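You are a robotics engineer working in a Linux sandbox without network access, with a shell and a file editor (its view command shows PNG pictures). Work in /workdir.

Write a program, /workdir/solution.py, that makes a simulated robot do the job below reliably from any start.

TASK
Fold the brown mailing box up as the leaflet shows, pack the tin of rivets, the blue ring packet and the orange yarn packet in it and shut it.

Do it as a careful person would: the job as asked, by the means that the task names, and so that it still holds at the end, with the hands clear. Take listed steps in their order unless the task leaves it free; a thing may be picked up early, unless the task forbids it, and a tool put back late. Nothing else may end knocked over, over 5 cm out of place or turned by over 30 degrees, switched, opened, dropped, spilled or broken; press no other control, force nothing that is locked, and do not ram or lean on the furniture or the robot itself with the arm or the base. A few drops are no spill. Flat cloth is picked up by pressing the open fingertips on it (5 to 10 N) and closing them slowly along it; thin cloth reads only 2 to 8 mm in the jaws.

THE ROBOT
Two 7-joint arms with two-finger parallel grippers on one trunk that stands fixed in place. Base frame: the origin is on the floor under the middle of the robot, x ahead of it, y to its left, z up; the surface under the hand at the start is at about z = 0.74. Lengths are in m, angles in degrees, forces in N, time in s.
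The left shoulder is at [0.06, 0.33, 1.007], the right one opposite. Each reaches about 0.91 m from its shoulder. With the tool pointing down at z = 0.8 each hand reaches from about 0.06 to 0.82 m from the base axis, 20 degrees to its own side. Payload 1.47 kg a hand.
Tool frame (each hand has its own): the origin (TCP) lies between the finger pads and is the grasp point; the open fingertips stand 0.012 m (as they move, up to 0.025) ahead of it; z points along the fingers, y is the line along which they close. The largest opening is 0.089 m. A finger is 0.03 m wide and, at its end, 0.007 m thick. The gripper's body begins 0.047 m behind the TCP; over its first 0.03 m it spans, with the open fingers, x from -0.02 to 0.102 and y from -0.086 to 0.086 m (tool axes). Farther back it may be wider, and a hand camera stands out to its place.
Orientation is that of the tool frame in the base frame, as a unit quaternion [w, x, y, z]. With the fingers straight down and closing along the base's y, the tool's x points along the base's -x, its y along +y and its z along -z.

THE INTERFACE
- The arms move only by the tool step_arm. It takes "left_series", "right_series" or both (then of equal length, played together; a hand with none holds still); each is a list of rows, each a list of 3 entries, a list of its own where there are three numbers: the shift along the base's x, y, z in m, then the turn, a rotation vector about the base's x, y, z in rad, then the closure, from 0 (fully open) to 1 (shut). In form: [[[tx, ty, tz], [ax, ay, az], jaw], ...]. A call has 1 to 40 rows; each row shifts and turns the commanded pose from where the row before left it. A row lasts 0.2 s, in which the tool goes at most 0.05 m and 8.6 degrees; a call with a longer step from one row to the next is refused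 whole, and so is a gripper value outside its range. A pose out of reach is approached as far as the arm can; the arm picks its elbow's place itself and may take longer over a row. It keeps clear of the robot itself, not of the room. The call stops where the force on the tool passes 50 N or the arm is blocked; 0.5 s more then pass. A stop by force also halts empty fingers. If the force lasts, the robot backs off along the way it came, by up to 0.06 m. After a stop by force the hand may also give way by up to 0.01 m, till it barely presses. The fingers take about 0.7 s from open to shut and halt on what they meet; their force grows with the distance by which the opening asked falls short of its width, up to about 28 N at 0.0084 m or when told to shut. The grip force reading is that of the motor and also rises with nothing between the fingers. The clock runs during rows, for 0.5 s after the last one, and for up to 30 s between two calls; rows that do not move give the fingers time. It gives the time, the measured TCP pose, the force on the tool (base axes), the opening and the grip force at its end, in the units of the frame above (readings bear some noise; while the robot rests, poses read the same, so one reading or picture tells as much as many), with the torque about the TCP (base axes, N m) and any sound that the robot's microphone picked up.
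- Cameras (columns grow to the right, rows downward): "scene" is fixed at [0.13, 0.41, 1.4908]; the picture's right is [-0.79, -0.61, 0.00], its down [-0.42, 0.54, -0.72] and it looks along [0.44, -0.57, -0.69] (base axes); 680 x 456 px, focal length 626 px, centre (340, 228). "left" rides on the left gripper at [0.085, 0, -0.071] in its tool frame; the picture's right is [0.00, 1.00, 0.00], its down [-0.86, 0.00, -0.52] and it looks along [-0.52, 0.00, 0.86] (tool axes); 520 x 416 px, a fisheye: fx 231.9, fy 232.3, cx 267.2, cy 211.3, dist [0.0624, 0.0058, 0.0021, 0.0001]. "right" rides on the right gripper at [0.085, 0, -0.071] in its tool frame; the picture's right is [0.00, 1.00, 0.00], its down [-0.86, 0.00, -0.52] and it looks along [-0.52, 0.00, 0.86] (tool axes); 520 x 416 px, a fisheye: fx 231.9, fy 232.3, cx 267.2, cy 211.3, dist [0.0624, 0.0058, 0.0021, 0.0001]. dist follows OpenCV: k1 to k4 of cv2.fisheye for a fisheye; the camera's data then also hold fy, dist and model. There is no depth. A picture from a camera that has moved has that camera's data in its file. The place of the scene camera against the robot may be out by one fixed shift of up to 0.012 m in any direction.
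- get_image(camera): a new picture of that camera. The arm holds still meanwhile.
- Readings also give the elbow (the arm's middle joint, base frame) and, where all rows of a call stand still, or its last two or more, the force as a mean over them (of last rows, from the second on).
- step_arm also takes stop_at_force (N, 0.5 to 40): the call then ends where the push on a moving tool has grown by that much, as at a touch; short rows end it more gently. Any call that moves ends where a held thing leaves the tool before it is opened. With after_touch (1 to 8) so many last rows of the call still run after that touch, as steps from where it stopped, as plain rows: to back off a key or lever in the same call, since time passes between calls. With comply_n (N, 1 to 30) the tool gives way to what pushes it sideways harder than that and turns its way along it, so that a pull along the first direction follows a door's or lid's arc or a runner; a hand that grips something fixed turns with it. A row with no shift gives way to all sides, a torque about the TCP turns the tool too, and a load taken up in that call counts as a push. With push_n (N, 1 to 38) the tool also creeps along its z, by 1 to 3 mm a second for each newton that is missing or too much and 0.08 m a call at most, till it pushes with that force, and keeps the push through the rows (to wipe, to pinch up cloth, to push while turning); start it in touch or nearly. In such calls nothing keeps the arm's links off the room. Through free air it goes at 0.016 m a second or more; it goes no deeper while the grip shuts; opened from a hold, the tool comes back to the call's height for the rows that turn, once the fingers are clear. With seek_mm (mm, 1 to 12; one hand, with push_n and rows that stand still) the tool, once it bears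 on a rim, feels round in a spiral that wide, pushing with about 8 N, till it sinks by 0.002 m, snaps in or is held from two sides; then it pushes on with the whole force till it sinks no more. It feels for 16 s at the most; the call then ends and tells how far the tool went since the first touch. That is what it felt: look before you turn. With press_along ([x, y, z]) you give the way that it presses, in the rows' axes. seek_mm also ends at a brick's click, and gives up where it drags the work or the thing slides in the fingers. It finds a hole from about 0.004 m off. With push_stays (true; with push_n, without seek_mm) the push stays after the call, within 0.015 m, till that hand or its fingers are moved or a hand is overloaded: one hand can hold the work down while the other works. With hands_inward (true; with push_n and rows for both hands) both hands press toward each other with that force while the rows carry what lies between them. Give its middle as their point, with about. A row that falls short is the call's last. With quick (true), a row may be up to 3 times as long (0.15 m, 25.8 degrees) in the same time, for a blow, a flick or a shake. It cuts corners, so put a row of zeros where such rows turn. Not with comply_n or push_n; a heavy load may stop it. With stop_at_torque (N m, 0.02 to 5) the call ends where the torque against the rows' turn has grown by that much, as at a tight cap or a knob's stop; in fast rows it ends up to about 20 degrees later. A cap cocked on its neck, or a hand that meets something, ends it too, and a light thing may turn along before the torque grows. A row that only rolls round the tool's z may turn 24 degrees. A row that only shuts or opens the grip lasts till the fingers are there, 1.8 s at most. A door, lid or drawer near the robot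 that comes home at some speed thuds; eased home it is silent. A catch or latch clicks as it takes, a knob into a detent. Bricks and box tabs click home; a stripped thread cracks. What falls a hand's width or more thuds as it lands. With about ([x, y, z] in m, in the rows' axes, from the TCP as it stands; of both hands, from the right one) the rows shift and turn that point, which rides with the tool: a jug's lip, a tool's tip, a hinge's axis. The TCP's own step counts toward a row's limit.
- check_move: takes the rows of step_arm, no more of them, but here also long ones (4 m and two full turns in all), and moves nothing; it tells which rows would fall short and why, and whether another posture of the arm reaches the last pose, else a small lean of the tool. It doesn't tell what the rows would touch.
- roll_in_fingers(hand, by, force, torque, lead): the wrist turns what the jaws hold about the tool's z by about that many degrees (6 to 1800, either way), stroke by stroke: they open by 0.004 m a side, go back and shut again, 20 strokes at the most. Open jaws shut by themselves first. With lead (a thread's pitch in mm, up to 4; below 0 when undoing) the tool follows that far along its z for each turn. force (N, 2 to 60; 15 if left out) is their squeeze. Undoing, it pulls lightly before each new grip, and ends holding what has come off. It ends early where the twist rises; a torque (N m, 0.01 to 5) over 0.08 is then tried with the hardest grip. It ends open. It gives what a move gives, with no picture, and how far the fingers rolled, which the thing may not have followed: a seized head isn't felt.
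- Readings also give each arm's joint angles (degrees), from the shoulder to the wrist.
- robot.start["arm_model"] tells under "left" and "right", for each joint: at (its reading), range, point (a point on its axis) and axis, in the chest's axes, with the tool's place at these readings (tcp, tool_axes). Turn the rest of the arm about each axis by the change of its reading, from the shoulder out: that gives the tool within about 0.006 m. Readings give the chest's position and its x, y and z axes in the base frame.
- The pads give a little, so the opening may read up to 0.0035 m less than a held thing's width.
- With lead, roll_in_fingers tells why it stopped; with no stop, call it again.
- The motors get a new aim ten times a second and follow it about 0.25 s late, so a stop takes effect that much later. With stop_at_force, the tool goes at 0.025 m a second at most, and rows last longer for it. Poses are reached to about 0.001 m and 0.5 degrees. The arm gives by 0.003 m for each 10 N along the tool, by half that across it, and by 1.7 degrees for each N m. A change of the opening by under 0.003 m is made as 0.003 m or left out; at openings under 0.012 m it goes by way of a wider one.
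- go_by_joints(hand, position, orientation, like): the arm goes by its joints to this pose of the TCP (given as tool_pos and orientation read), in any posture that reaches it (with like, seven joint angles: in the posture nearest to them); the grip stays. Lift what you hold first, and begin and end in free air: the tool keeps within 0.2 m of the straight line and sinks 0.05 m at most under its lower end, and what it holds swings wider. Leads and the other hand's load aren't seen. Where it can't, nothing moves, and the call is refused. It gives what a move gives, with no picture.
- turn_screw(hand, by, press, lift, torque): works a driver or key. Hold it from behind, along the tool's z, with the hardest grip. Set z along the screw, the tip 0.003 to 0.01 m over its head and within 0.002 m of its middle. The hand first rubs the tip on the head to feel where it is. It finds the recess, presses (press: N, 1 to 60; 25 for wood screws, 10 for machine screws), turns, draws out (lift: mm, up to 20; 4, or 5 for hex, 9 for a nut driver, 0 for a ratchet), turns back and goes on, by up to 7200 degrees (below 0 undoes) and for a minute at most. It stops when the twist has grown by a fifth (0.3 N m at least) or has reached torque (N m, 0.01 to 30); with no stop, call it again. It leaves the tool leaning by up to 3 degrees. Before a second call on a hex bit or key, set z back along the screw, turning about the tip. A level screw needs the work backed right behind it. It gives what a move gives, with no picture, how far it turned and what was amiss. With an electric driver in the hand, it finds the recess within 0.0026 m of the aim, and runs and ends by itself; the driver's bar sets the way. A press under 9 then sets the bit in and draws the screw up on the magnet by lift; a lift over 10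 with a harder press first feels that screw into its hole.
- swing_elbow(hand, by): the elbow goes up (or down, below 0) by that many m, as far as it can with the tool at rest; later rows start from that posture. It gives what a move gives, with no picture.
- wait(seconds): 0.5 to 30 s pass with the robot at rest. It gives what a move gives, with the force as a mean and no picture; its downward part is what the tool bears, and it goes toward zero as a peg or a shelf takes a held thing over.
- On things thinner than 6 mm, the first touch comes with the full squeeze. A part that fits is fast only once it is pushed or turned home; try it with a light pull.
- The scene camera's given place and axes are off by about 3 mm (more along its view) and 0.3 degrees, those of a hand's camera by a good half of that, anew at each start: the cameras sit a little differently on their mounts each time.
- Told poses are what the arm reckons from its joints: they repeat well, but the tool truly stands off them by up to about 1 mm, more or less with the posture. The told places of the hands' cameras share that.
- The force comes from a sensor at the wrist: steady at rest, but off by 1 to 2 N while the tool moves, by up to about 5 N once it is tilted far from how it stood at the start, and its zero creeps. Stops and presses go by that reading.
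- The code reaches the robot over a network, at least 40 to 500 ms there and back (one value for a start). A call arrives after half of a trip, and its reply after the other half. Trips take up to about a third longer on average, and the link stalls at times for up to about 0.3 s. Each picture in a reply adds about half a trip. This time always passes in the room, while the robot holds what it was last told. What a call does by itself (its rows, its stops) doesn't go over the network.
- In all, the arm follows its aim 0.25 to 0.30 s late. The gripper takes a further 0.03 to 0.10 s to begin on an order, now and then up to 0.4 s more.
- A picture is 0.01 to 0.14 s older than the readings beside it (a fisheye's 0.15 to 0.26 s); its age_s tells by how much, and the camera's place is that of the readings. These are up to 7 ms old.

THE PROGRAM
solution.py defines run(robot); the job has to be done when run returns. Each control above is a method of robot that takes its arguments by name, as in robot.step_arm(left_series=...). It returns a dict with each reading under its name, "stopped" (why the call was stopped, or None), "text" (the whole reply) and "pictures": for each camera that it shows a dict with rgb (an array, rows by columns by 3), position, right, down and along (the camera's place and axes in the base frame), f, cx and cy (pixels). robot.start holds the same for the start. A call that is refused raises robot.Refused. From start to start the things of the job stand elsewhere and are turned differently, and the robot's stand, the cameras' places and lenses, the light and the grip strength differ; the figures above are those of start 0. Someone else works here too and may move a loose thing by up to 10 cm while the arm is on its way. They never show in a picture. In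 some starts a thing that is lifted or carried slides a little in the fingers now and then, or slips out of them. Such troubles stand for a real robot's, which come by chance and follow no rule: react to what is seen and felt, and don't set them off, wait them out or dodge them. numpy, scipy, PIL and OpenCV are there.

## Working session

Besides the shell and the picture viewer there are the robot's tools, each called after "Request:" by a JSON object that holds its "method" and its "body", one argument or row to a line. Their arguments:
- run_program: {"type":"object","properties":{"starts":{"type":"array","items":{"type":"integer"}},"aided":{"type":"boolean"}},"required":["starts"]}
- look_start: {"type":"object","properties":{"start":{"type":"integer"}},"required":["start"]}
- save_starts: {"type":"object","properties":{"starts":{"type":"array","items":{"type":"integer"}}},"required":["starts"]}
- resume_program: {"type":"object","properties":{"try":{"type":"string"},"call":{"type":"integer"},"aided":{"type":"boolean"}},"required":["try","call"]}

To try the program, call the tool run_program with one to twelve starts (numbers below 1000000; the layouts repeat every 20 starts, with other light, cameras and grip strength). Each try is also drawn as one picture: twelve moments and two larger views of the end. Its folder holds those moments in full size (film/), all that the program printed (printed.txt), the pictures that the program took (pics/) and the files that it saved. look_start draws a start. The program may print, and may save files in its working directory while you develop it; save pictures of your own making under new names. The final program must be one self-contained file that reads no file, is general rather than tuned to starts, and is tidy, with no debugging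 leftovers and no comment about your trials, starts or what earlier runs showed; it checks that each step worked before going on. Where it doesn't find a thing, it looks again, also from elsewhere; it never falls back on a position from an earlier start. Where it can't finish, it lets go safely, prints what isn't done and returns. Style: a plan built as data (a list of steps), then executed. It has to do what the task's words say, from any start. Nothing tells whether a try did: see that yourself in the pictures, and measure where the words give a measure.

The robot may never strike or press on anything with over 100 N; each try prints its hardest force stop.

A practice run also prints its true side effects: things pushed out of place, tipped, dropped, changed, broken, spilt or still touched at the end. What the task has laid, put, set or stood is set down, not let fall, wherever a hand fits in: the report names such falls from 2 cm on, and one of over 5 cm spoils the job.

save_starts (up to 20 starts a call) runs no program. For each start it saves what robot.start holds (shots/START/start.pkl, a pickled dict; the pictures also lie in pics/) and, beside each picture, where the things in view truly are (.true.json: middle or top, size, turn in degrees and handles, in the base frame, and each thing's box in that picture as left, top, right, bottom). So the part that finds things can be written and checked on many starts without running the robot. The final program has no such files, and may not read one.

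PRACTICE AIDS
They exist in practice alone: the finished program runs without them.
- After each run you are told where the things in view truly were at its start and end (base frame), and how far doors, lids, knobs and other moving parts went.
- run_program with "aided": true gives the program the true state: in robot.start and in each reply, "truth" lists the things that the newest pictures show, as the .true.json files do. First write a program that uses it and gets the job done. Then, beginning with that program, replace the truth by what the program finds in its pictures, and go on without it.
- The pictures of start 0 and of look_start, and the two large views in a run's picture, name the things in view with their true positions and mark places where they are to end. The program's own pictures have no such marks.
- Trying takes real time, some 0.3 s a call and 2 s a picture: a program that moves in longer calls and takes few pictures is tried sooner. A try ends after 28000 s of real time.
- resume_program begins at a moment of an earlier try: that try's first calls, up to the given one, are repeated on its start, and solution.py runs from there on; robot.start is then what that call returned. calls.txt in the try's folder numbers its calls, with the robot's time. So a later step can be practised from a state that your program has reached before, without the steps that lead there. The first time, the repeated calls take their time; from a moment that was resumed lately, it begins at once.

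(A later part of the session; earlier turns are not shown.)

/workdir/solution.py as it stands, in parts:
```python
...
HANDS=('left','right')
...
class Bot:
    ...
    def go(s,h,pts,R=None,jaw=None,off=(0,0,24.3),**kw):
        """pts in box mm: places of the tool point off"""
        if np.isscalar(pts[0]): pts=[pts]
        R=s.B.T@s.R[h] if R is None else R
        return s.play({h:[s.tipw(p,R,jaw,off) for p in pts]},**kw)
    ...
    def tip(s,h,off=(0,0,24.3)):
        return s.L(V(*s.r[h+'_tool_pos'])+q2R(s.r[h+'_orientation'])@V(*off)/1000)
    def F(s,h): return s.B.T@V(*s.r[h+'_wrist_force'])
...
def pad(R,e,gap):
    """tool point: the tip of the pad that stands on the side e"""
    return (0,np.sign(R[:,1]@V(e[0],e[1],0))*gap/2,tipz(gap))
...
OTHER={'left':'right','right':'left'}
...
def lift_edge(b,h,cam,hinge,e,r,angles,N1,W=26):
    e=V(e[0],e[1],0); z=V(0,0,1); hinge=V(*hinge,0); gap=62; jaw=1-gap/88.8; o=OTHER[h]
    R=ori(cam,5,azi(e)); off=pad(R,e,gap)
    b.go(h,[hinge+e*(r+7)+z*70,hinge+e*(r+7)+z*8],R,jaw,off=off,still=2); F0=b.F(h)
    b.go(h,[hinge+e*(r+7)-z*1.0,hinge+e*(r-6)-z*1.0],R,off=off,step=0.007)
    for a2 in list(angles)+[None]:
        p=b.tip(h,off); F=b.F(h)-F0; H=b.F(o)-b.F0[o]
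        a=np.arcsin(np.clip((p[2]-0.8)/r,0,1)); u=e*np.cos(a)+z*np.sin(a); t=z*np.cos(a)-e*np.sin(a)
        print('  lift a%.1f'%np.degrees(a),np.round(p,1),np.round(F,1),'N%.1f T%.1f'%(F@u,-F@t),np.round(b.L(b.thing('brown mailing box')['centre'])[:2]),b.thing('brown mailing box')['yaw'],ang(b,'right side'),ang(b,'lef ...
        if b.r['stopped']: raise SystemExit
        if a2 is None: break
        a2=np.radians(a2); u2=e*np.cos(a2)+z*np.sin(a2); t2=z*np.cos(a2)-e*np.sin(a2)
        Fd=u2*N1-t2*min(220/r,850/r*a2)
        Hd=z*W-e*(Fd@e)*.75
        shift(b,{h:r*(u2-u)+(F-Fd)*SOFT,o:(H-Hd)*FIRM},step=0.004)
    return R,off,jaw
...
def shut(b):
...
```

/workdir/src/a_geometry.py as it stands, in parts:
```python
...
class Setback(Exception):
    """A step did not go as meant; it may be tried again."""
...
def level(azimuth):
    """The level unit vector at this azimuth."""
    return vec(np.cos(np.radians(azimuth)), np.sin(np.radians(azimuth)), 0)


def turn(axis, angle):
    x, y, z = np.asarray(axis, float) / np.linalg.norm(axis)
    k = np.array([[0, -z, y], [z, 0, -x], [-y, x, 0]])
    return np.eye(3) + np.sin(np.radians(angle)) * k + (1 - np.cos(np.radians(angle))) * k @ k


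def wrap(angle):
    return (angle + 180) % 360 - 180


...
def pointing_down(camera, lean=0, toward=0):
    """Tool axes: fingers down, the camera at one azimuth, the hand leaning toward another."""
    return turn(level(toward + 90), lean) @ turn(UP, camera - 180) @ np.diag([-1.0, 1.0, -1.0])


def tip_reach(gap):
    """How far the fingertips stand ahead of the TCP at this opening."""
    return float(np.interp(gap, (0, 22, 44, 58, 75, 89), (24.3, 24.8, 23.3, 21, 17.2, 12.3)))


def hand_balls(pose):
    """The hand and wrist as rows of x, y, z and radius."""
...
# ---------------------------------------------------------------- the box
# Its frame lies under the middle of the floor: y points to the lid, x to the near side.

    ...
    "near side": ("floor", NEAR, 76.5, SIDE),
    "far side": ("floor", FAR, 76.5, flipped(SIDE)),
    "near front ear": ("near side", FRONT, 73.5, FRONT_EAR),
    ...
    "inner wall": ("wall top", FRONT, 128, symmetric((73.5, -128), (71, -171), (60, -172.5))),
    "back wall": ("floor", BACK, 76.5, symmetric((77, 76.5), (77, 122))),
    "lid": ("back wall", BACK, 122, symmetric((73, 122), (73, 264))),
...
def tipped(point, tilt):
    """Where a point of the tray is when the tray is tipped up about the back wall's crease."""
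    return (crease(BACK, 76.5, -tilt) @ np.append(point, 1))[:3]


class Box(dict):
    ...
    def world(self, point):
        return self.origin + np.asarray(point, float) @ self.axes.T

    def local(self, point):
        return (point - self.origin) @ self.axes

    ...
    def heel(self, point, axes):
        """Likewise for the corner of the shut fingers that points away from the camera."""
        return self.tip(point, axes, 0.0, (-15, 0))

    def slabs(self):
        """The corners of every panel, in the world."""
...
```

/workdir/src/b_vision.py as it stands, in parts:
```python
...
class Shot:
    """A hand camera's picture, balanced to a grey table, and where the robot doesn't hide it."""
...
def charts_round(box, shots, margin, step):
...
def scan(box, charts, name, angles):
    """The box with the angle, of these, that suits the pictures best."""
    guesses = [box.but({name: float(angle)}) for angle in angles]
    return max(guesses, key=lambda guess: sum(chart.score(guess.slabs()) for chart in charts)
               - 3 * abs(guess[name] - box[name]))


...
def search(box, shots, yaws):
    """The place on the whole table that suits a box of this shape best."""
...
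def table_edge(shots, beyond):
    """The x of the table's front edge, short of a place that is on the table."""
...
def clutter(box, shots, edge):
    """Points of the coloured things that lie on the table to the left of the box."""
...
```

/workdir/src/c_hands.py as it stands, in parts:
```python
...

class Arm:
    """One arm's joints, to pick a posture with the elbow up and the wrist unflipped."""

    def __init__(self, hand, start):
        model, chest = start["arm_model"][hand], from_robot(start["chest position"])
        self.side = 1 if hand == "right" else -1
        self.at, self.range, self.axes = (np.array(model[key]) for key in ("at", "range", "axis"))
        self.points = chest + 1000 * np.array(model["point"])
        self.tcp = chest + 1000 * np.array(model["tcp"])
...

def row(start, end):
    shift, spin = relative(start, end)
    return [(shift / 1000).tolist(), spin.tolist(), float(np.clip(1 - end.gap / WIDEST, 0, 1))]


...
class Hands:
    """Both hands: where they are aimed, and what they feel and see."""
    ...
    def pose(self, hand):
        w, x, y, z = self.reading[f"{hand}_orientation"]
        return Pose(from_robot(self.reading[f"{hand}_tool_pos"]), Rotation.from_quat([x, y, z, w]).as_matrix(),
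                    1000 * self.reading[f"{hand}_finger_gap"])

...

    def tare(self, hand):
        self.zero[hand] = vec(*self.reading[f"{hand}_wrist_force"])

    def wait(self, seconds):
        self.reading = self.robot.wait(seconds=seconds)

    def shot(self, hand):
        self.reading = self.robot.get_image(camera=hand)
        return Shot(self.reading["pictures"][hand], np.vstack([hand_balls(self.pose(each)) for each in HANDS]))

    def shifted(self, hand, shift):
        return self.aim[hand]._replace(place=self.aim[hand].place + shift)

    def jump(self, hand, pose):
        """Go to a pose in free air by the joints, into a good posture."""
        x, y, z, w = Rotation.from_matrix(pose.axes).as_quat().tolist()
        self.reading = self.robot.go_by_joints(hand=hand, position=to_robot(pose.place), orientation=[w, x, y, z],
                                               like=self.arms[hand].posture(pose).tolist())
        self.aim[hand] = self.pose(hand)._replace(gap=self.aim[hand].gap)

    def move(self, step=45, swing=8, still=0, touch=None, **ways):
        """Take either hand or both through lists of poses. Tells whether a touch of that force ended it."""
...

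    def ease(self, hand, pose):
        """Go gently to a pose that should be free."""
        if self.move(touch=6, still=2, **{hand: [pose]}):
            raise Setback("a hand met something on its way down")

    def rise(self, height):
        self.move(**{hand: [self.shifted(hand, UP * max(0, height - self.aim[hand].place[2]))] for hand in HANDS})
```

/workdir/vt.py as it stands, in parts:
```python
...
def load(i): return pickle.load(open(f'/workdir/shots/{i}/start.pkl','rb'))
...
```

View /workdir/v/a.png

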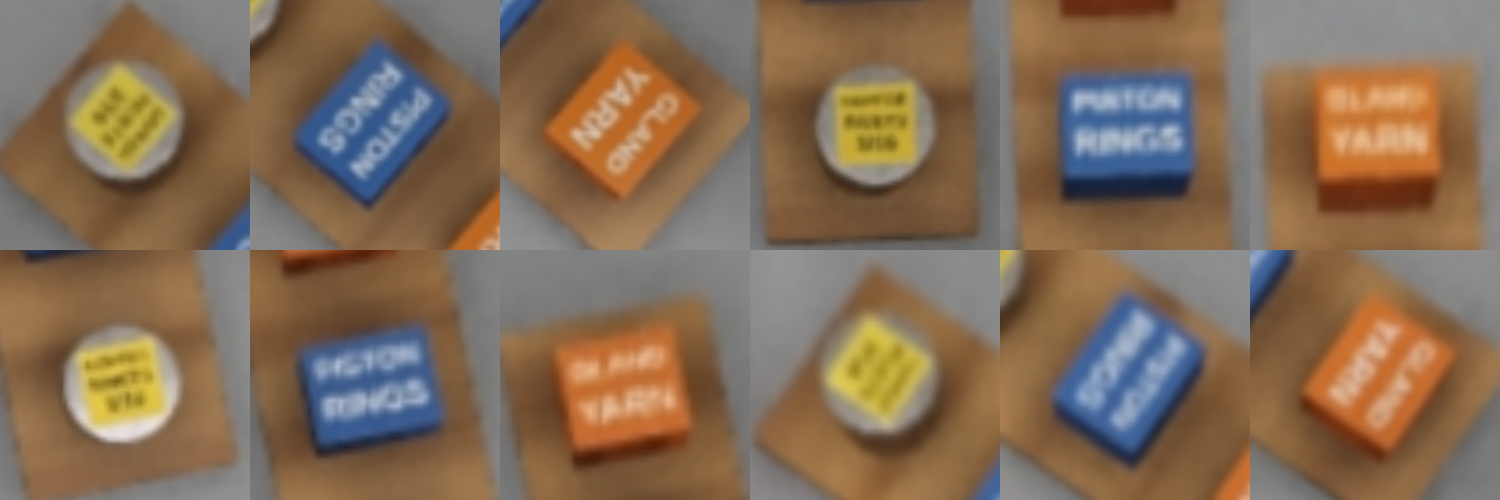

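```bash
cd /workdir; python - <<'E'
s=open('src/c_hands.py').read()
s=s.replace('''    def ease(self, hand, pose):
        """Go gently to a pose that should be free."""
        if self.move(touch=6, still=2, **{hand: [pose]}):
            raise Setback("a hand met something on its way down")

    def rise(self, height):
        self.move(**{hand: [self.shifted(hand, UP * max(0, height - self.aim[hand].place[2]))] for hand in HANDS})
''','''    def go(self, hand, *poses, **options):
        return self.move(**{hand: poses}, **options)

    def ease(self, hand, pose):
        """Go gently to a pose that should be free, and take the force there as zero."""
        if self.go(hand, pose, touch=6, still=2):
            raise Setback("a hand met something on its way down")
        self.zero[hand] = vec(*self.reading[f"{hand}_wrist_force"])

    def bearing(self, hand, force, give, shift=0.0):
        """The pose, shifted so, at which a hand that gives by so many mm a newton would feel this force."""
        return self.shifted(hand, shift + (self.force(hand) - force) * give)

    def above(self, **poses):
        """Rise, and go to high over these poses."""
        self.move(**{hand: [raised(self.aim[hand])] for hand in HANDS})
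        self.move(still=1, **{hand: [raised(pose)] for hand, pose in poses.items()})
''').replace('''    def tare(self, hand):
        self.zero[hand] = vec(*self.reading[f"{hand}_wrist_force"])

''','').replace('''def row(start, end):''','''def raised(pose, height=CLEAR_HEIGHT):
    return pose._replace(place=pose.place + UP * max(0, height - pose.place[2]))


def row(start, end):''').replace('''class Arm:''','''CLEAR_HEIGHT = 215


class Arm:''')
open('src/c_hands.py','w').write(s)
E
cat > src/d_job.py <<'E'


# ---------------------------------------------------------------- what is known of the table

PLACE = ("x", "y", "yaw")
VIEWPOINTS = [((470, 220), (470, -220)), ((430, 100), (430, -400)), ((560, 320), (560, -100))]


def viewpoint(spot):
    return Box().tip((*spot, 290), pointing_down(0, 12, 180))


class Job:
    """The hands, the box as last seen, and the table."""

    def __init__(self, robot):
        self.hands = Hands(robot)
        self.box = Box(x=500, y=-200, yaw=180)
        self.shots, self.edge = [], None

    def look_from(self, left, right):
        self.hands.above(left=left, right=right)
        self.shots = [self.hands.shot(hand) for hand in HANDS]

    def look_over_box(self):
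        self.look_from(self.box.tip((10, -140, 220), pointing_down(FAR, 5, FRONT)),
                       self.box.tip((10, 120, 220), pointing_down(FAR)))

    def settle(self, box, creases):
        """Fit the box's place and these creases to the pictures. Tells whether the fit was good enough to keep."""
        charts = charts_round(box, self.shots, 70, 2.0)
        for _ in range(2):
            for name in creases:
                box = scan(box, charts, name, range(0, 121, 5))
            box = fit(box, charts, PLACE + tuple(creases), 3)
        charts = charts_round(box, self.shots, 15, 1.0)
        box = fit(box, charts, PLACE + tuple(creases), 1)
        if agreement(box, charts) > 0.8:
            self.box = box
        return self.box is box

    def find(self, creases):
        """Search the whole table for the box, from one viewpoint after another."""
        for spots in VIEWPOINTS:
            self.look_from(*map(viewpoint, spots))
            if self.settle(search(self.box, self.shots, range(0, 360, 5)), creases):
                return
        raise Setback("the box is not to be seen")

    def look(self, creases=()):
        """Measure the box's place and these creases."""
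        for _ in range(2):
            self.look_over_box()
            if self.settle(self.box, creases):
                return
            self.find(creases)
E
cat > src/e_skills.py <<'E'


# ---------------------------------------------------------------- working the card

SOFT, FIRM = vec(0.7, 0.7, 0.5), vec(0.42, 0.42, 0.45)
HOLDING = {"left": pointing_down(FRONT, 22, FRONT), "right": pointing_down(BACK, 22, BACK)}


def spoke(way, angle):
    """The unit vector along a panel that lay this way and is folded up by this angle."""
    return level(way) * np.cos(np.radians(angle)) + UP * np.sin(np.radians(angle))


def survey(job):
    """Bring the arms into a good posture, and find the blank and the table's edge."""
    hands = job.hands
    for hand, spot in zip(HANDS, VIEWPOINTS[0]):
        hands.go(hand, hands.aim[hand]._replace(place=vec(400, 1.2 * spot[1], 350), gap=0.0))
    for hand in HANDS:
        hands.jump(hand, hands.aim[hand]._replace(axes=pointing_down(0)))
    job.find(())
    job.edge = table_edge(job.shots, job.box["x"] - 60)


def hold(job, hand, spot, axes, force):
    """Press the shut fingertips on a panel that lies flat."""
    hands, box = job.hands, job.box
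    hands.go(hand, box.tip((*spot, 60), axes))
    hands.ease(hand, box.tip((*spot, 14), axes))
    hands.go(hand, box.tip((*spot, 6 - 0.6 * force), axes), step=8, still=1)
    hands.go(hand, hands.bearing(hand, force * UP, FIRM), still=1)
    if hands.force(hand)[2] < force / 2:
        raise Setback("nothing bears the holding hand")


def roomy_place(job, inset):
    """The box set square, as near and as far left as the table's edge and the things on it allow."""
    goal = job.box.but({"x": max(job.edge + inset, 410), "y": 0, "yaw": 180})
    things, y = clutter(job.box, job.shots, job.edge), -40
    for slab in goal.slabs():
        abreast = things[(things[:, 0] > slab[:, 0].min() - 30) & (things[:, 0] < slab[:, 0].max() + 30)]
        y = min([y, *(abreast[:, 1] - 42 - slab[:, 1].max())])
    return goal.but({"y": y})


def slide(job, spots, inset):
    """Drag the box to where both hands can work on it, with both pressed on it."""
    hands, goal = job.hands, roomy_place(job, inset)
    axes = {"left": pointing_down(FAR, 15, FRONT), "right": pointing_down(FAR, 5, BACK)}
    for _ in range(5):
        box = job.box
        twist = wrap(goal["yaw"] - box["yaw"])
        if np.abs(goal.origin - box.origin).max() < 12 and abs(twist) < 4:
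            return
        hands.above(**{hand: box.tip((*spots[hand], 0), axes[hand]) for hand in HANDS})
        for hand in HANDS:
            hold(job, hand, spots[hand], axes[hand], 14)
        corner = goal.but({"y": min(box["y"], goal["y"])})
        way = [box.but({"x": box["x"] + share * (corner["x"] - box["x"]),
                        "y": box["y"] + share * (corner["y"] - box["y"]),
                        "yaw": box["yaw"] + share * twist}) for share in (0.25, 0.5, 0.75, 1)] + [goal]
        grips = {hand: (box.local(hands.aim[hand].place), axes[hand]) for hand in HANDS}
        hands.move(step=25, swing=5, **{hand: [Pose(stage.world(point), stage.axes @ tool, 0.0) for stage in way]
                                        for hand, (point, tool) in grips.items()})
        job.box = goal
        job.look()
    raise Setback("the box would not slide to its place")


def lift_edge(job, hand, camera, hinge, way, length, push, angles, weight):
    """Raise a flat panel a little by the friction of a finger's pad on its edge, while the other hand holds."""
    hands, holder, heading = job.hands, OTHER[hand], way + job.box["yaw"]

    def at(reach, height):
        return job.box.pad(hinge + level(way) * reach + UP * height, pointing_down(camera, 5, way), 62, way)

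    hands.go(hand, at(length + 7, 60))
    hands.ease(hand, at(length + 7, 8))
    hands.go(hand, at(length + 7, -1), at(length - 6, -1), step=7)
    for angle in angles:
        height = hands.pose(hand).place[2] - at(0, 0.8).place[2]
        step = length * (spoke(heading, angle) - spoke(heading, np.degrees(np.arcsin(np.clip(height / length, 0, 1)))))
        force = spoke(heading, angle) * push - spoke(heading, angle + 90) * min(220, 15 * angle) / length
        counter = weight * UP - 0.75 * (force - force[2] * UP)
        hands.move(step=4, **{hand: [hands.bearing(hand, force, SOFT, step)],
                              holder: [hands.bearing(holder, counter, FIRM)]})
        if hands.force(hand) @ spoke(heading, angle) < 0.35 * push:
            raise Setback("the panel's edge slipped off the finger")
    hands.move(step=6, **{hand: [at(length + 8, 8)], holder: [hands.bearing(holder, 20 * UP, FIRM)]})


def push_over(job, hand, camera, hinge, way, length, over, pause, gap):
    """Get a fingertip under a panel that is a little raised, and bend it well past where it is to stay."""
    hands, box = job.hands, job.box

    def at(reach, height, lean=17):
        return box.pad(hinge + level(way) * reach + UP * height, pointing_down(camera, lean, way), gap, way)

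    def behind(angle):
        point = spoke(0, angle) * (length - 10) + spoke(0, angle - 90) * CARD / 2
        return at(point[0], point[2] + CARD / 2, np.interp(angle, (50, 110), (17, 12)))

    if hands.aim[hand].place[2] > 100:
        hands.go(hand, at(length + 8, 60))
        hands.ease(hand, at(length + 8, 5))
    hands.go(hand, at(length + 8, 5), at(length - 10, 5), step=10)
    hands.go(hand, *map(behind, np.linspace(15, over, 9)), step=7)
    hands.wait(pause)
    hands.go(hand, *map(behind, np.linspace(over, 45, 5)), step=12)
    hands.go(hand, at(length + 8, 110))


def fold_up(job, panel, spot, lean, camera, lift_at, push_at, over, pause, gap=62):
    """Fold up a panel of the floor or the lid with the right hand, while the left holds at a spot."""
    _, way, offset, outline = PANELS[panel]
    length = max(np.array(outline) @ level(way)[:2]) - offset
    hinge = [level(way) * offset + np.abs(level(way + 90)) * along for along in (lift_at, push_at)]
    holding = pointing_down(FRONT, lean, FRONT)
    job.hands.above(left=job.box.tip((*spot, 0), holding),
                    right=job.box.pad(hinge[0] + level(way) * (length + 7), pointing_down(camera, 5, way), 62, way))
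    hold(job, "left", spot, holding, 26)
    if job.box[panel] < 13:
        lift_edge(job, "right", camera, hinge[0], way, length, 15, (1, 6, 13, 22, 32, 42), 26)
    push_over(job, "right", camera, hinge[1], way, length, over, pause, gap)


def fold_ears(job, end, over, pause):
    """Bend in the two ears at the front or the back end, while the other hand holds the floor."""
    hands, box = job.hands, job.box
    hand, spot, name = ("left", (0, 25), "front") if end == FRONT else ("right", (0, -18), "back")
    holder, axes = OTHER[hand], pointing_down(end)
    finger = np.array([(x, y, z) for z, width, depth in ((0, 16, 6), (-7, 9, 12), (-22, 9, 12), (-22, 16, 6))
                       for x in (-width, width) for y in (-depth, depth)]) @ axes.T

    def behind(side, angle, height=18):
        """The pose at which the fingers just touch the ear of this side, bent by this angle."""
        way = PANELS[side][1]
        up, inward = spoke(way, box[side]), spoke(way, box[side] + 90)
        along, ahead = (turn(np.cross(level(end), inward), angle) @ v for v in (level(end), inward))
        point = level(way) * 76.5 + level(end) * 73.5 + UP * CARD / 2 + 20 * up + 36 * along
        point -= ahead * ((finger @ ahead).max() + CARD / 2)
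        return box.tip((*point[:2], max(point[2], height)), axes)

    hands.above(**{hand: behind("far side", -14), holder: box.tip((*spot, 0), HOLDING[holder])})
    hold(job, holder, spot, HOLDING[holder], 20)
    for side in ("far side", "near side"):
        hands.go(hand, behind(side, -14, 80), behind(side, -14, 58))
        hands.ease(hand, behind(side, -14))
        hands.go(hand, *(behind(side, angle) for angle in np.linspace(0, over, 12)), step=12, still=1)
        hands.wait(pause)
        hands.go(hand, *(behind(side, angle) for angle in np.linspace(over, 62, 5)), behind(side, 62, 80), step=20)


def raise_front(job):
    """Swing the whole front up by its far edge, which creases the front wall and the wall top."""
    hands, box = job.hands, job.box

    def at(y, z):
        return box.pad((0, y, z), pointing_down(FAR, 10, FRONT), 62, FRONT)

    hands.above(left=at(-178, 0), right=box.tip((0, 25, 0), HOLDING["right"]))
    hold(job, "right", (0, 25), HOLDING["right"], 20)
    if box["front wall"] < 5:
        lift_edge(job, "left", FAR, vec(0, -76.5, 0), FRONT, 94.5, 7, (1, 8, 18, 28, 38), 20)
    else:
        hands.go("left", at(-182, 60))
    hands.go("left", at(-180, 9), at(-163, 19.5), at(-147, 47), at(-122.5, 67.5), at(-89.5, 78.5), at(-70, 80),
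             at(-54.5, 78), step=12)
    hands.wait(4)
    hands.go("left", at(-90, 82), at(-120, 78), at(-165, 70), at(-165, 120), step=15)


def roll_wall(job):
    """Roll the front over the ears, pinch it till the tabs are at the slots, and press them home."""
    hands, box = job.hands, job.box

    def hook(y, z):
        return box.tip((0, y, z), pointing_down(FRONT, 12, FRONT))

    def claw(y, z, lean, gap):
        return box.pad((0, y, z), pointing_down(FAR, lean, FRONT), gap, FRONT)

    def on_ears(z):
        return box.tip((0, 75, z), pointing_down(BACK), WIDEST)

    # Pressing on the back ears keeps both sides upright.
    hands.above(left=hook(-165, 0), right=on_ears(0))
    hands.move(left=[hook(-165, 110)], right=[on_ears(70)])
    hands.ease("right", on_ears(58))
    hands.go("right", on_ears(46), on_ears(26), step=3, still=2)
    if hands.force("right")[2] < 4:
        raise Setback("the back ears are not under the fingers")
    hands.go("left", hook(-165, 50))
    hands.go("left", hook(-138, 58), hook(-110, 68), hook(-80, 66), hook(-58, 57), hook(-42, 49), hook(-25, 44),
             hook(-21, 36), hook(-25, 28), hook(-32, 20), hook(-39, 15), step=6, still=1)
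    hands.wait(4)
    hands.go("left", hook(-28, 26), hook(-22, 40), hook(-30, 58), hook(-55, 76), hook(-75, 90), hook(-110, 110), step=10)
    hands.heard = ""
    hands.go("left", claw(-122, 95, 25, 86), claw(-122, 34, 25, 86))
    for stage in ((-100, 37, 25, 78), (-80, 38, 25, 62), (-79.5, 34, 20, 50), (-79.5, 24, 15, 46),
                  (-79.5, 16, 10, 37), (-79.5, 11, 5, 26), (-79, 9, 0, 18), (-78.5, 9, 0, 10)):
        hands.go("left", claw(*stage), step=6, swing=3, still=2)
    hands.go("left", hands.aim["left"]._replace(gap=0.0), still=4)
    hands.go("right", on_ears(100))

    # The tabs drag on the floor; rocking the pinch walks them to the slots.
    wall = box.local(hands.pose("left").place) - tip_reach(0) * UP
    for lean in (0, 6, 0, 8, 0, -4, 8, 0):
        hands.go("left", box.tip(wall - vec(0, 1, 1), pointing_down(FAR, lean, FRONT)), swing=3, still=1)
        if lean == 0 and hands.pose("left").gap < 11:
            break
    pinched = hands.pose("left").gap
    hands.go("left", hands.aim["left"]._replace(gap=44.0), still=3)
    hands.go("left", hands.shifted("left", 70 * UP), step=20)
    if not 6 < pinched < 12:
        raise Setback("the inner wall did not come up to the slots")
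    hands.go("left", box.tip((0, -70.5, 70), pointing_down(FAR)), still=2)
    hands.ease("left", box.tip((0, -70.5, 56), pointing_down(FAR)))
    hands.go("left", box.tip((0, -70.5, 30), pointing_down(FAR)), step=2, still=1)
    if "click" not in hands.heard:
        raise Setback("the tabs did not click into their slots")


def crease_back_wall(job):
    """Hold the lid flat and tip the tray up on end, which creases the back wall."""
    hands, box = job.hands, job.box

    def at(y, tilt):
        return box.heel(tipped((0, y, 22), tilt), pointing_down(FRONT, np.interp(tilt, (40, 92), (20, 5)), FRONT))

    hands.above(left=at(-88, 0), right=box.tip((0, 150, 0), HOLDING["right"]))
    hold(job, "right", (0, 150), HOLDING["right"], 22)
    hands.go("left", raised(at(-88, 0), 90))
    hands.ease("left", at(-88, 0))
    hands.go("left", at(-68, 0), step=10, still=1)
    hands.go("left", *(at(-68 - tilt / 45, tilt) for tilt in (10, 25, 40, 55, 70, 82, 92)), step=10)
    hands.wait(8)
    hands.go("left", *(at(-70, tilt) for tilt in (80, 65, 50, 40)), at(-110, 40), step=20)


def lower_tray(job):
    """Press the tipped tray down, so that the lid rises instead."""
    hands, box = job.hands, job.box

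    def at(z, tilt):
        return box.tip(tipped((0, -73, z), tilt), pointing_down(FRONT, 10, FRONT))

    hands.above(left=at(75, box["tilt"]), right=box.tip((0, 260, 0), pointing_down(FAR)))
    hands.go("left", at(75, box["tilt"]), *(at(47, tilt) for tilt in np.linspace(box["tilt"], 0, 5)), step=15, still=1)


def on_lid(angle, along):
    """A point on the lid's outer face; the back wall and then the lid take the angle between them."""
    wall = min(angle, 90)
    return vec(0, 76.5, CARD / 2) + 45.5 * spoke(BACK, wall) + along * spoke(BACK, angle) + spoke(BACK, angle - 90) * CARD / 2


def shut_lid(job):
    """Swing the lid over with the right hand, while the left tucks its flap in behind the front wall."""
    hands, box = job.hands, job.box
    start = box["back wall"] + box["lid"]

    def pushing(angle, along, lean):
        axes = pointing_down(BACK, lean, BACK)
        if angle < 90 - lean:
            return box.heel(on_lid(angle, 142) + axes[:, 2] * (142 - along), axes)
        return box.heel(on_lid(angle, along), axes)

    def front(y, z):
        return box.heel((0, y, z), pointing_down(FRONT, 25, FRONT))

    def tucking(angle, bend, along):
        hinge = on_lid(angle, 142) + spoke(BACK, angle + 90) * CARD / 2
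        return front(*(hinge + along * spoke(BACK, angle + bend) + spoke(BACK, angle + bend - 90) * CARD / 2)[1:])

    behind = pushing(start, 124, 20)
    behind = behind._replace(place=behind.place + box.axes @ vec(0, 30, 0))
    hands.above(left=front(-88, 0), right=behind)
    hands.go("left", front(-88, 60))
    hands.ease("left", front(-88, 25))
    hands.go("left", front(-78, 25))
    hands.ease("right", behind)
    stages = [(angle, 124, 20) for angle in np.linspace(start, max(start, 90), 5)]
    stages += [stage for stage in ((105, 105, 20), (120, 85, 20), (130, 70, 20), (140, 58, 20), (150, 48, 15),
                                   (158, 45, 10)) if stage[0] > start]
    hands.go("right", *(pushing(*stage) for stage in stages), step=12, still=1)
    hands.go("left", front(-100, 30), front(-105, 72), tucking(158, 55, 26), tucking(158, 80, 25),
             tucking(158, 104, 24), step=12, still=1)
    for angle in (163, 168):
        hands.move(left=[tucking(angle, 104, 22)], right=[pushing(angle, 45, 5)], step=5, still=1)
    hands.go("left", front(-90, 65), front(-90, 100))
    hands.go("right", pushing(175, 45, 5), pushing(180, 45, 0), pushing(183, 45, 0), step=3, still=2)
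E
cat > src/f_plan.py <<'E'


# ---------------------------------------------------------------- the plan

# result gives for each crease the angle it should spring back to, and the least and the most that will do.
Step = namedtuple("Step", "name action settings result")
TRIES = 3

SIDE_FOLD = dict(spot=(0, -18), lean=22, camera=BACK, lift_at=12, push_at=35, over=133, pause=8)
WING_FOLD = dict(spot=(0, 168), lean=13, camera=BACK, lift_at=202, push_at=226, over=165, pause=8)
FLAP_FOLD = dict(spot=(24, 175), lean=13, camera=FAR, lift_at=-35, push_at=-35, over=120, pause=2, gap=34)
SQUARE = (90, 90, 90)

PLAN = [
    Step("find the blank", survey, {}, {}),
    Step("bring the blank within reach", slide, dict(spots={"left": (0, -148), "right": (0, 150)}, inset=140), {}),
    Step("fold up the near side", fold_up, dict(panel="near side", **SIDE_FOLD), {"near side": (75, 62, 100)}),
    Step("fold up the far side", fold_up, dict(panel="far side", **SIDE_FOLD), {"far side": (75, 62, 100)}),
    Step("fold in the back ears", fold_ears, dict(end=BACK, over=155, pause=6),
         {"near back ear": (88, 50, 130), "far back ear": (88, 50, 130)}),
    Step("fold in the front ears", fold_ears, dict(end=FRONT, over=138, pause=4),
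         {"near front ear": (79, 50, 130), "far front ear": (79, 50, 130)}),
    Step("fold up the front wall", raise_front, {}, {"front wall": (39, 20, 70), "wall top": (29, 0, 70)}),
    Step("roll the front over and lock its tabs", roll_wall, {},
         {"front wall": (90, 75, 125), "wall top": SQUARE, "inner wall": SQUARE, "near side": SQUARE,
          "far side": SQUARE, "near front ear": SQUARE, "far front ear": SQUARE}),
    Step("bring the lid within reach", slide, dict(spots={"left": (0, -5), "right": (0, 200)}, inset=115), {}),
    Step("crease the back wall", crease_back_wall, {}, {"tilt": (40, 25, 60)}),
    Step("fold up the near wing", fold_up, dict(panel="near wing", **WING_FOLD), {"near wing": (95, 80, 125)}),
    Step("fold up the far wing", fold_up, dict(panel="far wing", **WING_FOLD), {"far wing": (95, 80, 125)}),
    Step("fold up the lid's flap", fold_up, dict(panel="flap", **FLAP_FOLD), {"flap": (65, 45, 100)}),
    Step("set the tray down", lower_tray, {}, {"tilt": (0, -6, 6), "back wall": (41, 25, 70)}),
    Step("shut the lid", shut_lid, {}, {"back wall": SQUARE, "lid": (90, 84, 100), "flap": SQUARE}),
]


def carry_out(job, step):
    """Do a step and check what came of it, a few times if need be. Tells whether it is done."""
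    measured = [name for name, (_, least, most) in step.result.items() if least < most]
    for attempt in range(TRIES):
        try:
            if attempt and job.shots:
                job.look(measured)
            step.action(job, **step.settings)
            job.box = job.box.but({name: angles[0] for name, angles in step.result.items()})
            if measured:
                job.look(measured)
            for name in measured:
                if not step.result[name][1] <= job.box[name] <= step.result[name][2]:
                    raise Setback(f"the {name} stands at {job.box[name]:.0f} degrees")
            return True
        except (Setback, job.hands.robot.Refused) as trouble:
            print(f"Could not {step.name}: {trouble}")
    return False


def run(robot):
    job = Job(robot)
    for number, step in enumerate(PLAN):
        if not carry_out(job, step):
            print("Not done:", "; ".join(rest.name for rest in PLAN[number:]))
            return
    print("The box is folded, packed and shut.")
E
cat > src/dev.py <<'E'


# ======================= DEV HOOKS (never in the final file)
import pickle, glob, copy, builtins, time, traceback
np.set_printoptions(suppress=True, linewidth=220, precision=1)
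def log(*a):
    with open('log.txt','a') as f: builtins.print(*a,file=f)
print=log
TN={'near side':'right side','far side':'left side','near front ear':'right front ear','far front ear':'left front ear','near back ear':'right back ear','far back ear':'left back ear','front wall':'front wall','wall top':'wall top','inner wall':'inner wall','back wall':'back wall','lid':'lid','near wing':'right lid wing','far wing':'left lid wing','flap':'lid flap'}
AB=lambda n:n if n in('lid','flap','tilt') else ''.join(w[0] for w in n.split())
PIV={'right side':(76.5,0),'left side':(-76.5,0),'front wall':(0,-76.5),'back wall':(0,76.5)}
class Spy:
    def __init__(s,robot,n=0): s._r=robot; s.n=n; s.start=robot.start; s.Refused=robot.Refused; s.T={}; s.reset(); s.job=None; s.trace=False; s.last=None
    def reset(s): s.j6=[999,999]; s.j5=[0,0]; s.cl=999; s.F=[0,0]; s.j7=[0,0]; s.j4=[999,999]
    def __getattr__(s,k):
        f=getattr(s._r,k)
        def g(**kw):
            s.n+=1; r=f(**kw); s.last=r
            for t in r.get('truth') or []: s.T[t['name']]=t
            for i,h in enumerate(HANDS):
                q=r.get(h+'_joint angles')
                if q: s.j6[i]=min(s.j6[i],q[5]); s.j5[i]=max(s.j5[i],abs(q[4])); s.j7[i]=max(s.j7[i],abs(q[6])); s.j4[i]=min(s.j4[i],q[3]); s.F[i]=max(s.F[i],np.linalg.norm(r[h+'_wrist_force']))
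            x=[l[:200] for l in r.get('text','').split('\n') if ('heard' in l or 'stopped' in l or 'reach' in l) and not l.startswith('stops so far')]
            if x: log('    @%d'%s.n,x)
            if s.trace and k in('step_arm','wait'): s.state('   @%d'%s.n,True)
            return r
        return g
    def true_box(s):
        b=s.T.get('brown mailing box')
        if not b: return None
        out=Box({n:s.T['brown mailing box '+m]['now'] for n,m in TN.items() if 'now' in s.T.get('brown mailing box '+m,{})})
        yaw=b['yaw']; tilt=b['tilt']; c=np.array(b['centre'])*1000
        a,d=s.T.get('brown mailing box right side'),s.T.get('brown mailing box left side')
        if a and d:
            v=np.array(a['pivot'])-d['pivot']; y2=np.degrees(np.arctan2(v[1],v[0]))
            if abs(wrap(y2-yaw))<1: yaw=yaw+wrap(y2-yaw)/2
        o=c-turn(UP,yaw)@tipped((0,0,1.5),tilt)
        out.update(x=o[0],y=o[1],yaw=yaw,tilt=tilt); out['back wall']=out['back wall']-tilt
        return out
    def state(s,tag,hands=False):
        t=s.true_box(); b=s.job.box; o=''
        if hands:
            for h in HANDS:
                H=s.job.hands; H.reading=s.last; p=H.pose(h); tip=b.local(p.place+p.axes[:,2]*tip_reach(p.gap))
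                if tip[2]<190: o+='%s%s g%.0f F%s '%(h[0],np.round(tip),p.gap,H.force(h)@b.axes)
        if t:
            o+='err%s %.1f '%(b.local(t.origin)[:2],wrap(t['yaw']-b['yaw']))
            o+=' '.join('%s=%.0f'%(AB(n),t[n])+('/%.0f'%b[n] if not hands and abs(b[n]-t[n])>4 else '') for n in list(TN)+['tilt'] if (abs(t[n])>1.5 or abs(b[n])>4) and not (b[n]==90 and abs(t[n]-90)<2.5))
        else: o+=' '.join('%s=%.0f'%(AB(n),b[n]) for n in list(TN)+['tilt'] if abs(b[n])>1 and b[n]!=90)
        log(tag,o)
_in_steps=in_steps
def in_steps(start,stops,step,swing):
    fr=_in_steps(start,stops,step,swing)
    for f in fr:
        A,B=(hand_balls({**start,**f}[h]) for h in HANDS)
        SPY.cl=min(SPY.cl,(np.linalg.norm(A[:,None,:3]-B[None,:,:3],axis=2)-A[:,3][:,None]-B[:,3][None]).min())
    return fr
_agreement=agreement
def agreement(box,charts):
    a=_agreement(box,charts); SPY.agree.append(round(float(a),2))
    SPY.looks.append((SPY.n,dict(box),dict(SPY.true_box() or {}),[(c.shot.picture,c.shot.clear) for c in charts])); return a
def run(robot):
    global SPY
    first=0; SPY=Spy(robot); SPY.agree=[]; SPY.looks=[]
    if RESUME:
        m=pickle.load(open(glob.glob('/workdir/runs/%s_*'%RESUME[0])[0]+'/marks.pkl','rb'))[RESUME[1]]; first=RESUME[1]
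        SPY.n=m['n']; SPY.T=m['T']; SPY.start={**m['reading'],**robot.start,'arm_model':m['arms'],'chest position':[0,0,1.0068]}
    job=Job(SPY); SPY.job=job; SPY.last=SPY.start; marks={}
    if RESUME:
        job.hands.aim={h:Pose(*a) for h,a in m['aim'].items()}; job.box=Box(m['box'])
        for k,v in m['rest'].items(): setattr(job,k,v)
        job.shots=[Shot(p,np.vstack([hand_balls(job.hands.pose(h)) for h in HANDS])) for p in m['shots']]
    try:
        for number,step in list(enumerate(PLAN))[first:LAST+1]:
            marks[number]=copy.deepcopy(dict(n=SPY.n,T=SPY.T,arms=SPY.start['arm_model'],reading={k:v for k,v in job.hands.reading.items() if k!='pictures'},aim={h:tuple(a) for h,a in job.hands.aim.items()},box=dict(job.box),shots=[s.picture for s in job.shots],rest={k:v for k,v in vars(job).items() if k not in('hands','box','shots')}))
            pickle.dump(marks,open('marks.pkl','wb'))
            SPY.reset(); SPY.agree=[]; SPY.trace=number in TRACE; n0=SPY.n
            ok=carry_out(job,step); SPY.trace=False
            SPY.state('%d %s @%d t%.0f [%.0f %.0f %.0f] ag%s cl%.0f F%.0f/%.0f j4 %.0f/%.0f j5 %.0f/%.0f j6 %.0f/%.0f j7 %.0f/%.0f |'%(number,step.name[-16:],n0,job.hands.reading['time'],job.box['x'],job.box['y'],job.box['yaw'],SPY.agree,SPY.cl,*SPY.F,*SPY.j4,*SPY.j5,*SPY.j6,*SPY.j7))
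            if not ok: log('GAVE UP'); break
        else:
            marks[number+1]=copy.deepcopy(dict(n=SPY.n,T=SPY.T,arms=SPY.start['arm_model'],reading={k:v for k,v in job.hands.reading.items() if k!='pictures'},aim={h:tuple(a) for h,a in job.hands.aim.items()},box=dict(job.box),shots=[s.picture for s in job.shots],rest={k:v for k,v in vars(job).items() if k not in('hands','box','shots')}))
            pickle.dump(marks,open('marks.pkl','wb')); log('END @%d'%SPY.n)
    except Exception: log(traceback.format_exc())
    pickle.dump(SPY.looks,open('looks.pkl','wb'))
E
cat > build.sh <<'E'
#!/bin/sh
# build.sh            -> final;  build.sh 'RESUME=None;LAST=99;TRACE=();TRIES=3' -> dev
cd /workdir; cat src/a_*.py src/b_*.py src/c_*.py src/d_*.py src/e_*.py src/f_*.py > solution.py
if [ -n "$1" ]; then cat src/dev.py >> solution.py; echo "RESUME=None;LAST=99;TRACE=()" >> solution.py; echo "$1" >> solution.py; fi
python -c "exec(open('solution.py').read())"
E
cat > logs.sh <<'E'
#!/bin/sh
for d in $(ls -d /workdir/runs/*|sort -V|tail -${1:-1}); do echo "== $(basename $d)"; cut -c1-${2:-260} $d/log.txt; done
E
chmod +x build.sh logs.sh; ./build.sh 'LAST=3;TRIES=1;TRACE=(1,)'
```

```text
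(no output)
```

Request:
{"method": "run_program", "body": {
  "starts": [6],
  "aided": true
}}

```text
start 6: the program ran to its end; ended at 13 s after 7 calls; force stops 0; side effects: none; picture: runs/039_start6/film.png
truly, at the start (base frame, m): brown mailing box middle [0.542, -0.166, 0.742], turned -129.0 degrees; tin of rivets middle [0.642, 0.21, 0.754], turned 73.0 degrees; brown mailing box inside top [0.543, -0.167, 0.743], turned -129.0 degrees; blue ring packet middle [0.565, 0.233, 0.754], turned 73.0 degrees; orange yarn packet middle [0.491, 0.256, 0.754], turned 73.0 degrees; brown mailing box front wall middle [0.465, -0.104, 0.742], turned to -0.0 degrees (shut 90.0, open 0.0); brown mailing box wall top middle [0.445, -0.087, 0.742], turned to 0.0 degrees (shut 90.0, open 0.0); brown mailing box inner wall middle [0.425, -0.071, 0.742], turned to 0.0 degrees (shut 90.0, open 0.0); brown mailing box right front ear middle [0.401, -0.179, 0.742], turned to -0.0 degrees (shut 90.0, open 0.0); brown mailing box left front ear middle [0.525, -0.025, 0.742], turned to -0.0 degrees (shut 90.0, open 0.0); brown mailing box right side middle [0.48, -0.243, 0.742], turned to -0.0 degrees (shut 90.0, open 0.0); brown mailing box left side middle [0.604, -0.088, 0.742], turned to -0.0 degrees (shut 90.0, open 0.0); brown mailing box back wall middle [0.62, -0.228, 0.741], turned to 0.0 degrees (shut 90.0, open 0.0); small picking board middle [0.565, 0.233, 0.743], turned 73.0 degrees; brown mailing box right back ear middle [0.557, -0.305, 0.741], turned to 0.0 degrees (shut 90.0, open 0.0); brown mailing box left back ear middle [0.681, -0.15, 0.741], turned to 0.0 degrees (shut 90.0, open 0.0)
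truly, at the end (base frame, m): brown mailing box middle [0.542, -0.166, 0.742], turned -129.0 degrees; tin of rivets middle [0.642, 0.21, 0.754], turned 73.0 degrees; brown mailing box inside top [0.543, -0.167, 0.743], turned -129.0 degrees; blue ring packet middle [0.565, 0.233, 0.754], turned 73.0 degrees; orange yarn packet middle [0.491, 0.256, 0.754], turned 73.0 degrees; brown mailing box right side middle [0.48, -0.243, 0.742], turned to -0.0 degrees (shut 90.0, open 0.0); brown mailing box right front ear middle [0.401, -0.179, 0.742], turned to -0.0 degrees (shut 90.0, open 0.0); small picking board middle [0.565, 0.233, 0.743], turned 73.0 degrees; brown mailing box front wall middle [0.465, -0.104, 0.742], turned to -0.0 degrees (shut 90.0, open 0.0); brown mailing box right back ear middle [0.557, -0.305, 0.741], turned to 0.0 degrees (shut 90.0, open 0.0); brown mailing box wall top middle [0.445, -0.087, 0.742], turned to 0.0 degrees (shut 90.0, open 0.0); brown mailing box inner wall middle [0.425, -0.071, 0.742], turned to 0.0 degrees (shut 90.0, open 0.0); brown mailing box back wall middle [0.62, -0.228, 0.741], turned to 0.0 degrees (shut 90.0, open 0.0); brown mailing box left side middle [0.604, -0.088, 0.742], turned to -0.0 degrees (shut 90.0, open 0.0); brown mailing box left front ear middle [0.525, -0.025, 0.742], turned to -0.0 degrees (shut 90.0, open 0.0); brown mailing box right lid wing middle [0.639, -0.358, 0.741], turned to 0.0 degrees (shut 90.0, open 0.0)
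truly, parts that move: brown mailing box front wall turns from 90 (shut) to 0 (open) degrees: -0 at the start, -0 to -0 on the way, -0 at the end; brown mailing box wall top turns from 90 (shut) to 0 (open) degrees: 0 at the start, 0 to 0 on the way, 0 at the end; brown mailing box inner wall turns from 90 (shut) to 0 (open) degrees: 0 at the start, 0 to 0 on the way, 0 at the end; brown mailing box right front ear turns from 90 (shut) to 0 (open) degrees: -0 at the start, -0 to -0 on the way, -0 at the end; brown mailing box left front ear turns from 90 (shut) to 0 (open) degrees: -0 at the start, -0 to -0 on the way, -0 at the end; brown mailing box right side turns from 90 (shut) to 0 (open) degrees: -0 at the start, -0 to -0 on the way, -0 at the end; brown mailing box left side turns from 90 (shut) to 0 (open) degrees: -0 at the start, -0 to -0 on the way, -0 at the end; brown mailing box back wall turns from 90 (shut) to 0 (open) degrees: 0 at the start, 0 to 0 on the way, 0 at the end
```

```bash
cd /workdir; ./logs.sh
```

```text
== 039_start6
Traceback (most recent call last):
  File "solution.py", line 985, in run
    ok=carry_out(job,step); SPY.trace=False
  File "solution.py", line 888, in carry_out
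    step.action(job, **step.settings)
    ~~~~~~~~~~~^^^^^^^^^^^^^^^^^^^^^^
  File "solution.py", line 573, in survey
    job.find(())
    ~~~~~~~~^^^^
  File "solution.py", line 541, in find
    self.look_from(*map(viewpoint, spots))
    ~~~~~~~~~~~~~~^^^^^^^^^^^^^^^^^^^^^^^^
  File "solution.py", line 519, in look_from
    self.shots = [self.hands.shot(hand) for hand in HANDS]
                  ~~~~~~~~~~~~~~~^^^^^^
  File "solution.py", line 443, in shot
    return Shot(self.reading["pictures"][hand], np.vstack([hand_balls(self.pose(each)) for each in HANDS]))
                                                                      ~~~~~~~~~^^^^^^
  File "solution.py", line 431, in pose
    w, x, y, z = self.reading[f"{hand}_orientation"]
                 ~~~~~~~~~~~~^^^^^^^^^^^^^^^^^^^^^^^
KeyError: 'left_orientation'
```

```bash
cd /workdir; python - <<'E'
s=open('src/c_hands.py').read()
s=s.replace('''        self.reading = self.robot.get_image(camera=hand)
        return Shot(self.reading["pictures"][hand], np''','''        picture = self.robot.get_image(camera=hand)["pictures"][hand]
        return Shot(picture, np''')
open('src/c_hands.py','w').write(s)
s=open('src/dev.py').read()
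s=s.replace("r=f(**kw); s.last=r","r=f(**kw); s.last=r if k!='get_image' else s.last")
open('src/dev.py','w').write(s)
E
./build.sh 'LAST=7;TRIES=1;TRACE=(1,)'
```

```text
(no output)
```

Request:
{"method": "run_program", "body": {
  "starts": [6],
  "aided": true
}}

```text
start 6: the program ran to its end; ended at 36 s after 19 calls; force stops 1, the hardest at 50 N; side effects: spares box inner is still touched; spares box lid is still touched; picture: runs/040_start6/film.png
truly, at the start (base frame, m): brown mailing box middle [0.542, -0.166, 0.742], turned -129.0 degrees; tin of rivets middle [0.642, 0.21, 0.754], turned 73.0 degrees; brown mailing box inside top [0.543, -0.167, 0.743], turned -129.0 degrees; blue ring packet middle [0.565, 0.233, 0.754], turned 73.0 degrees; orange yarn packet middle [0.491, 0.256, 0.754], turned 73.0 degrees; brown mailing box front wall middle [0.465, -0.104, 0.742], turned to -0.0 degrees (shut 90.0, open 0.0); brown mailing box wall top middle [0.445, -0.087, 0.742], turned to 0.0 degrees (shut 90.0, open 0.0); brown mailing box inner wall middle [0.425, -0.071, 0.742], turned to 0.0 degrees (shut 90.0, open 0.0); brown mailing box right front ear middle [0.401, -0.179, 0.742], turned to -0.0 degrees (shut 90.0, open 0.0); brown mailing box left front ear middle [0.525, -0.025, 0.742], turned to -0.0 degrees (shut 90.0, open 0.0); brown mailing box right side middle [0.48, -0.243, 0.742], turned to -0.0 degrees (shut 90.0, open 0.0); brown mailing box left side middle [0.604, -0.088, 0.742], turned to -0.0 degrees (shut 90.0, open 0.0); brown mailing box back wall middle [0.62, -0.228, 0.741], turned to 0.0 degrees (shut 90.0, open 0.0); small picking board middle [0.565, 0.233, 0.743], turned 73.0 degrees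; brown mailing box right back ear middle [0.557, -0.305, 0.741], turned to 0.0 degrees (shut 90.0, open 0.0); brown mailing box left back ear middle [0.681, -0.15, 0.741], turned to 0.0 degrees (shut 90.0, open 0.0)
truly, at the end (base frame, m): brown mailing box middle [0.483, -0.145, 0.742], turned -165.0 degrees; tin of rivets middle [0.642, 0.21, 0.754], turned 73.0 degrees; brown mailing box inside top [0.483, -0.147, 0.743], turned -165.0 degrees; blue ring packet middle [0.565, 0.233, 0.754], turned 73.0 degrees; orange yarn packet middle [0.491, 0.256, 0.754], turned 73.0 degrees; brown mailing box inner wall middle [0.444, 0.001, 0.741], turned to 0.1 degrees (shut 90.0, open 0.0); brown mailing box right back ear middle [0.412, -0.266, 0.742], turned to 0.1 degrees (shut 90.0, open 0.0); brown mailing box wall top middle [0.45, -0.024, 0.741], turned to -0.0 degrees (shut 90.0, open 0.0); brown mailing box back wall middle [0.508, -0.241, 0.741], turned to -0.0 degrees (shut 90.0, open 0.0); brown mailing box front wall middle [0.457, -0.049, 0.741], turned to -0.0 degrees (shut 90.0, open 0.0); brown mailing box right lid wing middle [0.447, -0.357, 0.742], turned to 0.7 degrees (shut 90.0, open 0.0); brown mailing box lid middle [0.532, -0.332, 0.741], turned to 0.0 degrees (shut 90.0, open 0.0); brown mailing box left front ear middle [0.552, -0.021, 0.742], turned to 0.0 degrees (shut 90.0, open 0.0); brown mailing box right side middle [0.387, -0.17, 0.742], turned to 0.1 degrees (shut 90.0, open 0.0); brown mailing box right front ear middle [0.361, -0.072, 0.742], turned to 0.0 degrees (shut 90.0, open 0.0); brown mailing box left back ear middle [0.604, -0.215, 0.742], turned to 0.2 degrees (shut 90.0, open 0.0)
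truly, parts that move: brown mailing box front wall turns from 90 (shut) to 0 (open) degrees: -0 at the start, -0 to -0 on the way, -0 at the end; brown mailing box wall top turns from 90 (shut) to 0 (open) degrees: 0 at the start, -0.1 to 0 on the way, -0 at the end; brown mailing box inner wall turns from 90 (shut) to 0 (open) degrees: 0 at the start, 0 to 0.1 on the way, 0.1 at the end; brown mailing box right front ear turns from 90 (shut) to 0 (open) degrees: -0 at the start, -0 to -0 on the way, 0 at the end; brown mailing box left front ear turns from 90 (shut) to 0 (open) degrees: -0 at the start, -0 to -0 on the way, 0 at the end; brown mailing box right side turns from 90 (shut) to 0 (open) degrees: -0 at the start, -0 to 0.1 on the way, 0.1 at the end; brown mailing box left side turns from 90 (shut) to 0 (open) degrees: -0 at the start, -0 to -0 on the way, -0 at the end; brown mailing box back wall turns from 90 (shut) to 0 (open) degrees: 0 at the start, 0 to 0 on the way, -0 at the end
```

```bash
cd /workdir; ./logs.sh
```

```text
== 040_start6
0 find the blank @0 t13 [545 -164 231] ag[0.95] cl267 F0/1 j4 120/112 j5 21/2 j6 62/62 j7 147/168 | err[ 3.5 -0.4] -0.1 
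   @9 err[ 3.5 -0.4] -0.1 
   @10 err[ 3.5 -0.4] -0.1 
   @11 l[   0. -148.   60.] g0 F[-0.1 -0.1  0.1] err[ 3.5 -0.4] -0.1 
   @12 l[   1. -148.   14.] g0 F[0. 0. 0.] err[ 3.5 -0.4] -0.1 
   @13 l[   2. -147.    3.] g0 F[-0.9 -2.   7.5] err[2.9 0.4] 0.1 
   @14 l[   2. -147.    2.] g0 F[ 0.  -3.6 11.2] err[2.9 0.4] 0.1 
   @15 l[   2. -147.    2.] g0 F[-0.2 -4.  11.6] r[ -1. 151.  61.] g0 F[-0.1 -0.2 -0.3] err[2.9 0.4] 0.1 
   @16 l[   1. -147.    2.] g0 F[-0.2 -3.5 11.2] r[  0. 150.  15.] g0 F[-0.1 -0.1 -0.1] err[2.9 0.4] 0.1 
   @17 l[   2. -146.    2.] g0 F[ 0.1 -2.8 10.7] r[ -0. 150.   3.] g0 F[ 3.1 -2.8  9.2] err[2.9 0.4] 0.1 
   @18 l[   2. -146.    2.] g0 F[-0.  -2.8 10.6] r[ -0. 150.   3.] g0 F[ 2.  -2.5 11.8] err[2.9 0.4] 0.1 
    @19 ['stopped in row 15 (right hand): the force on the tool passed its limit at 50 N (the readings are from after the stop); the commanded pose is now the measured one']
   @19 l[ -82. -182.    4.] g0 F[-0.2 -0.8  1.3] r[146.   3.   3.] g0 F[ 0.1 -0.7  0.4] err[ 24.8 -60.3] -36.2 
Could not bring the blank within reach: stopped in row 15 (right hand): the force on the tool passed its limit at 50 N (the readings are from after the stop); the commanded pose is now the measured one
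1 ank within reach @8 t36 [545 -164 231] ag[] cl207 F12/12 j4 119/76 j5 31/14 j6 16/26 j7 123/48 | err[ 24.8 -60.3] -36.2 
GAVE UP
```

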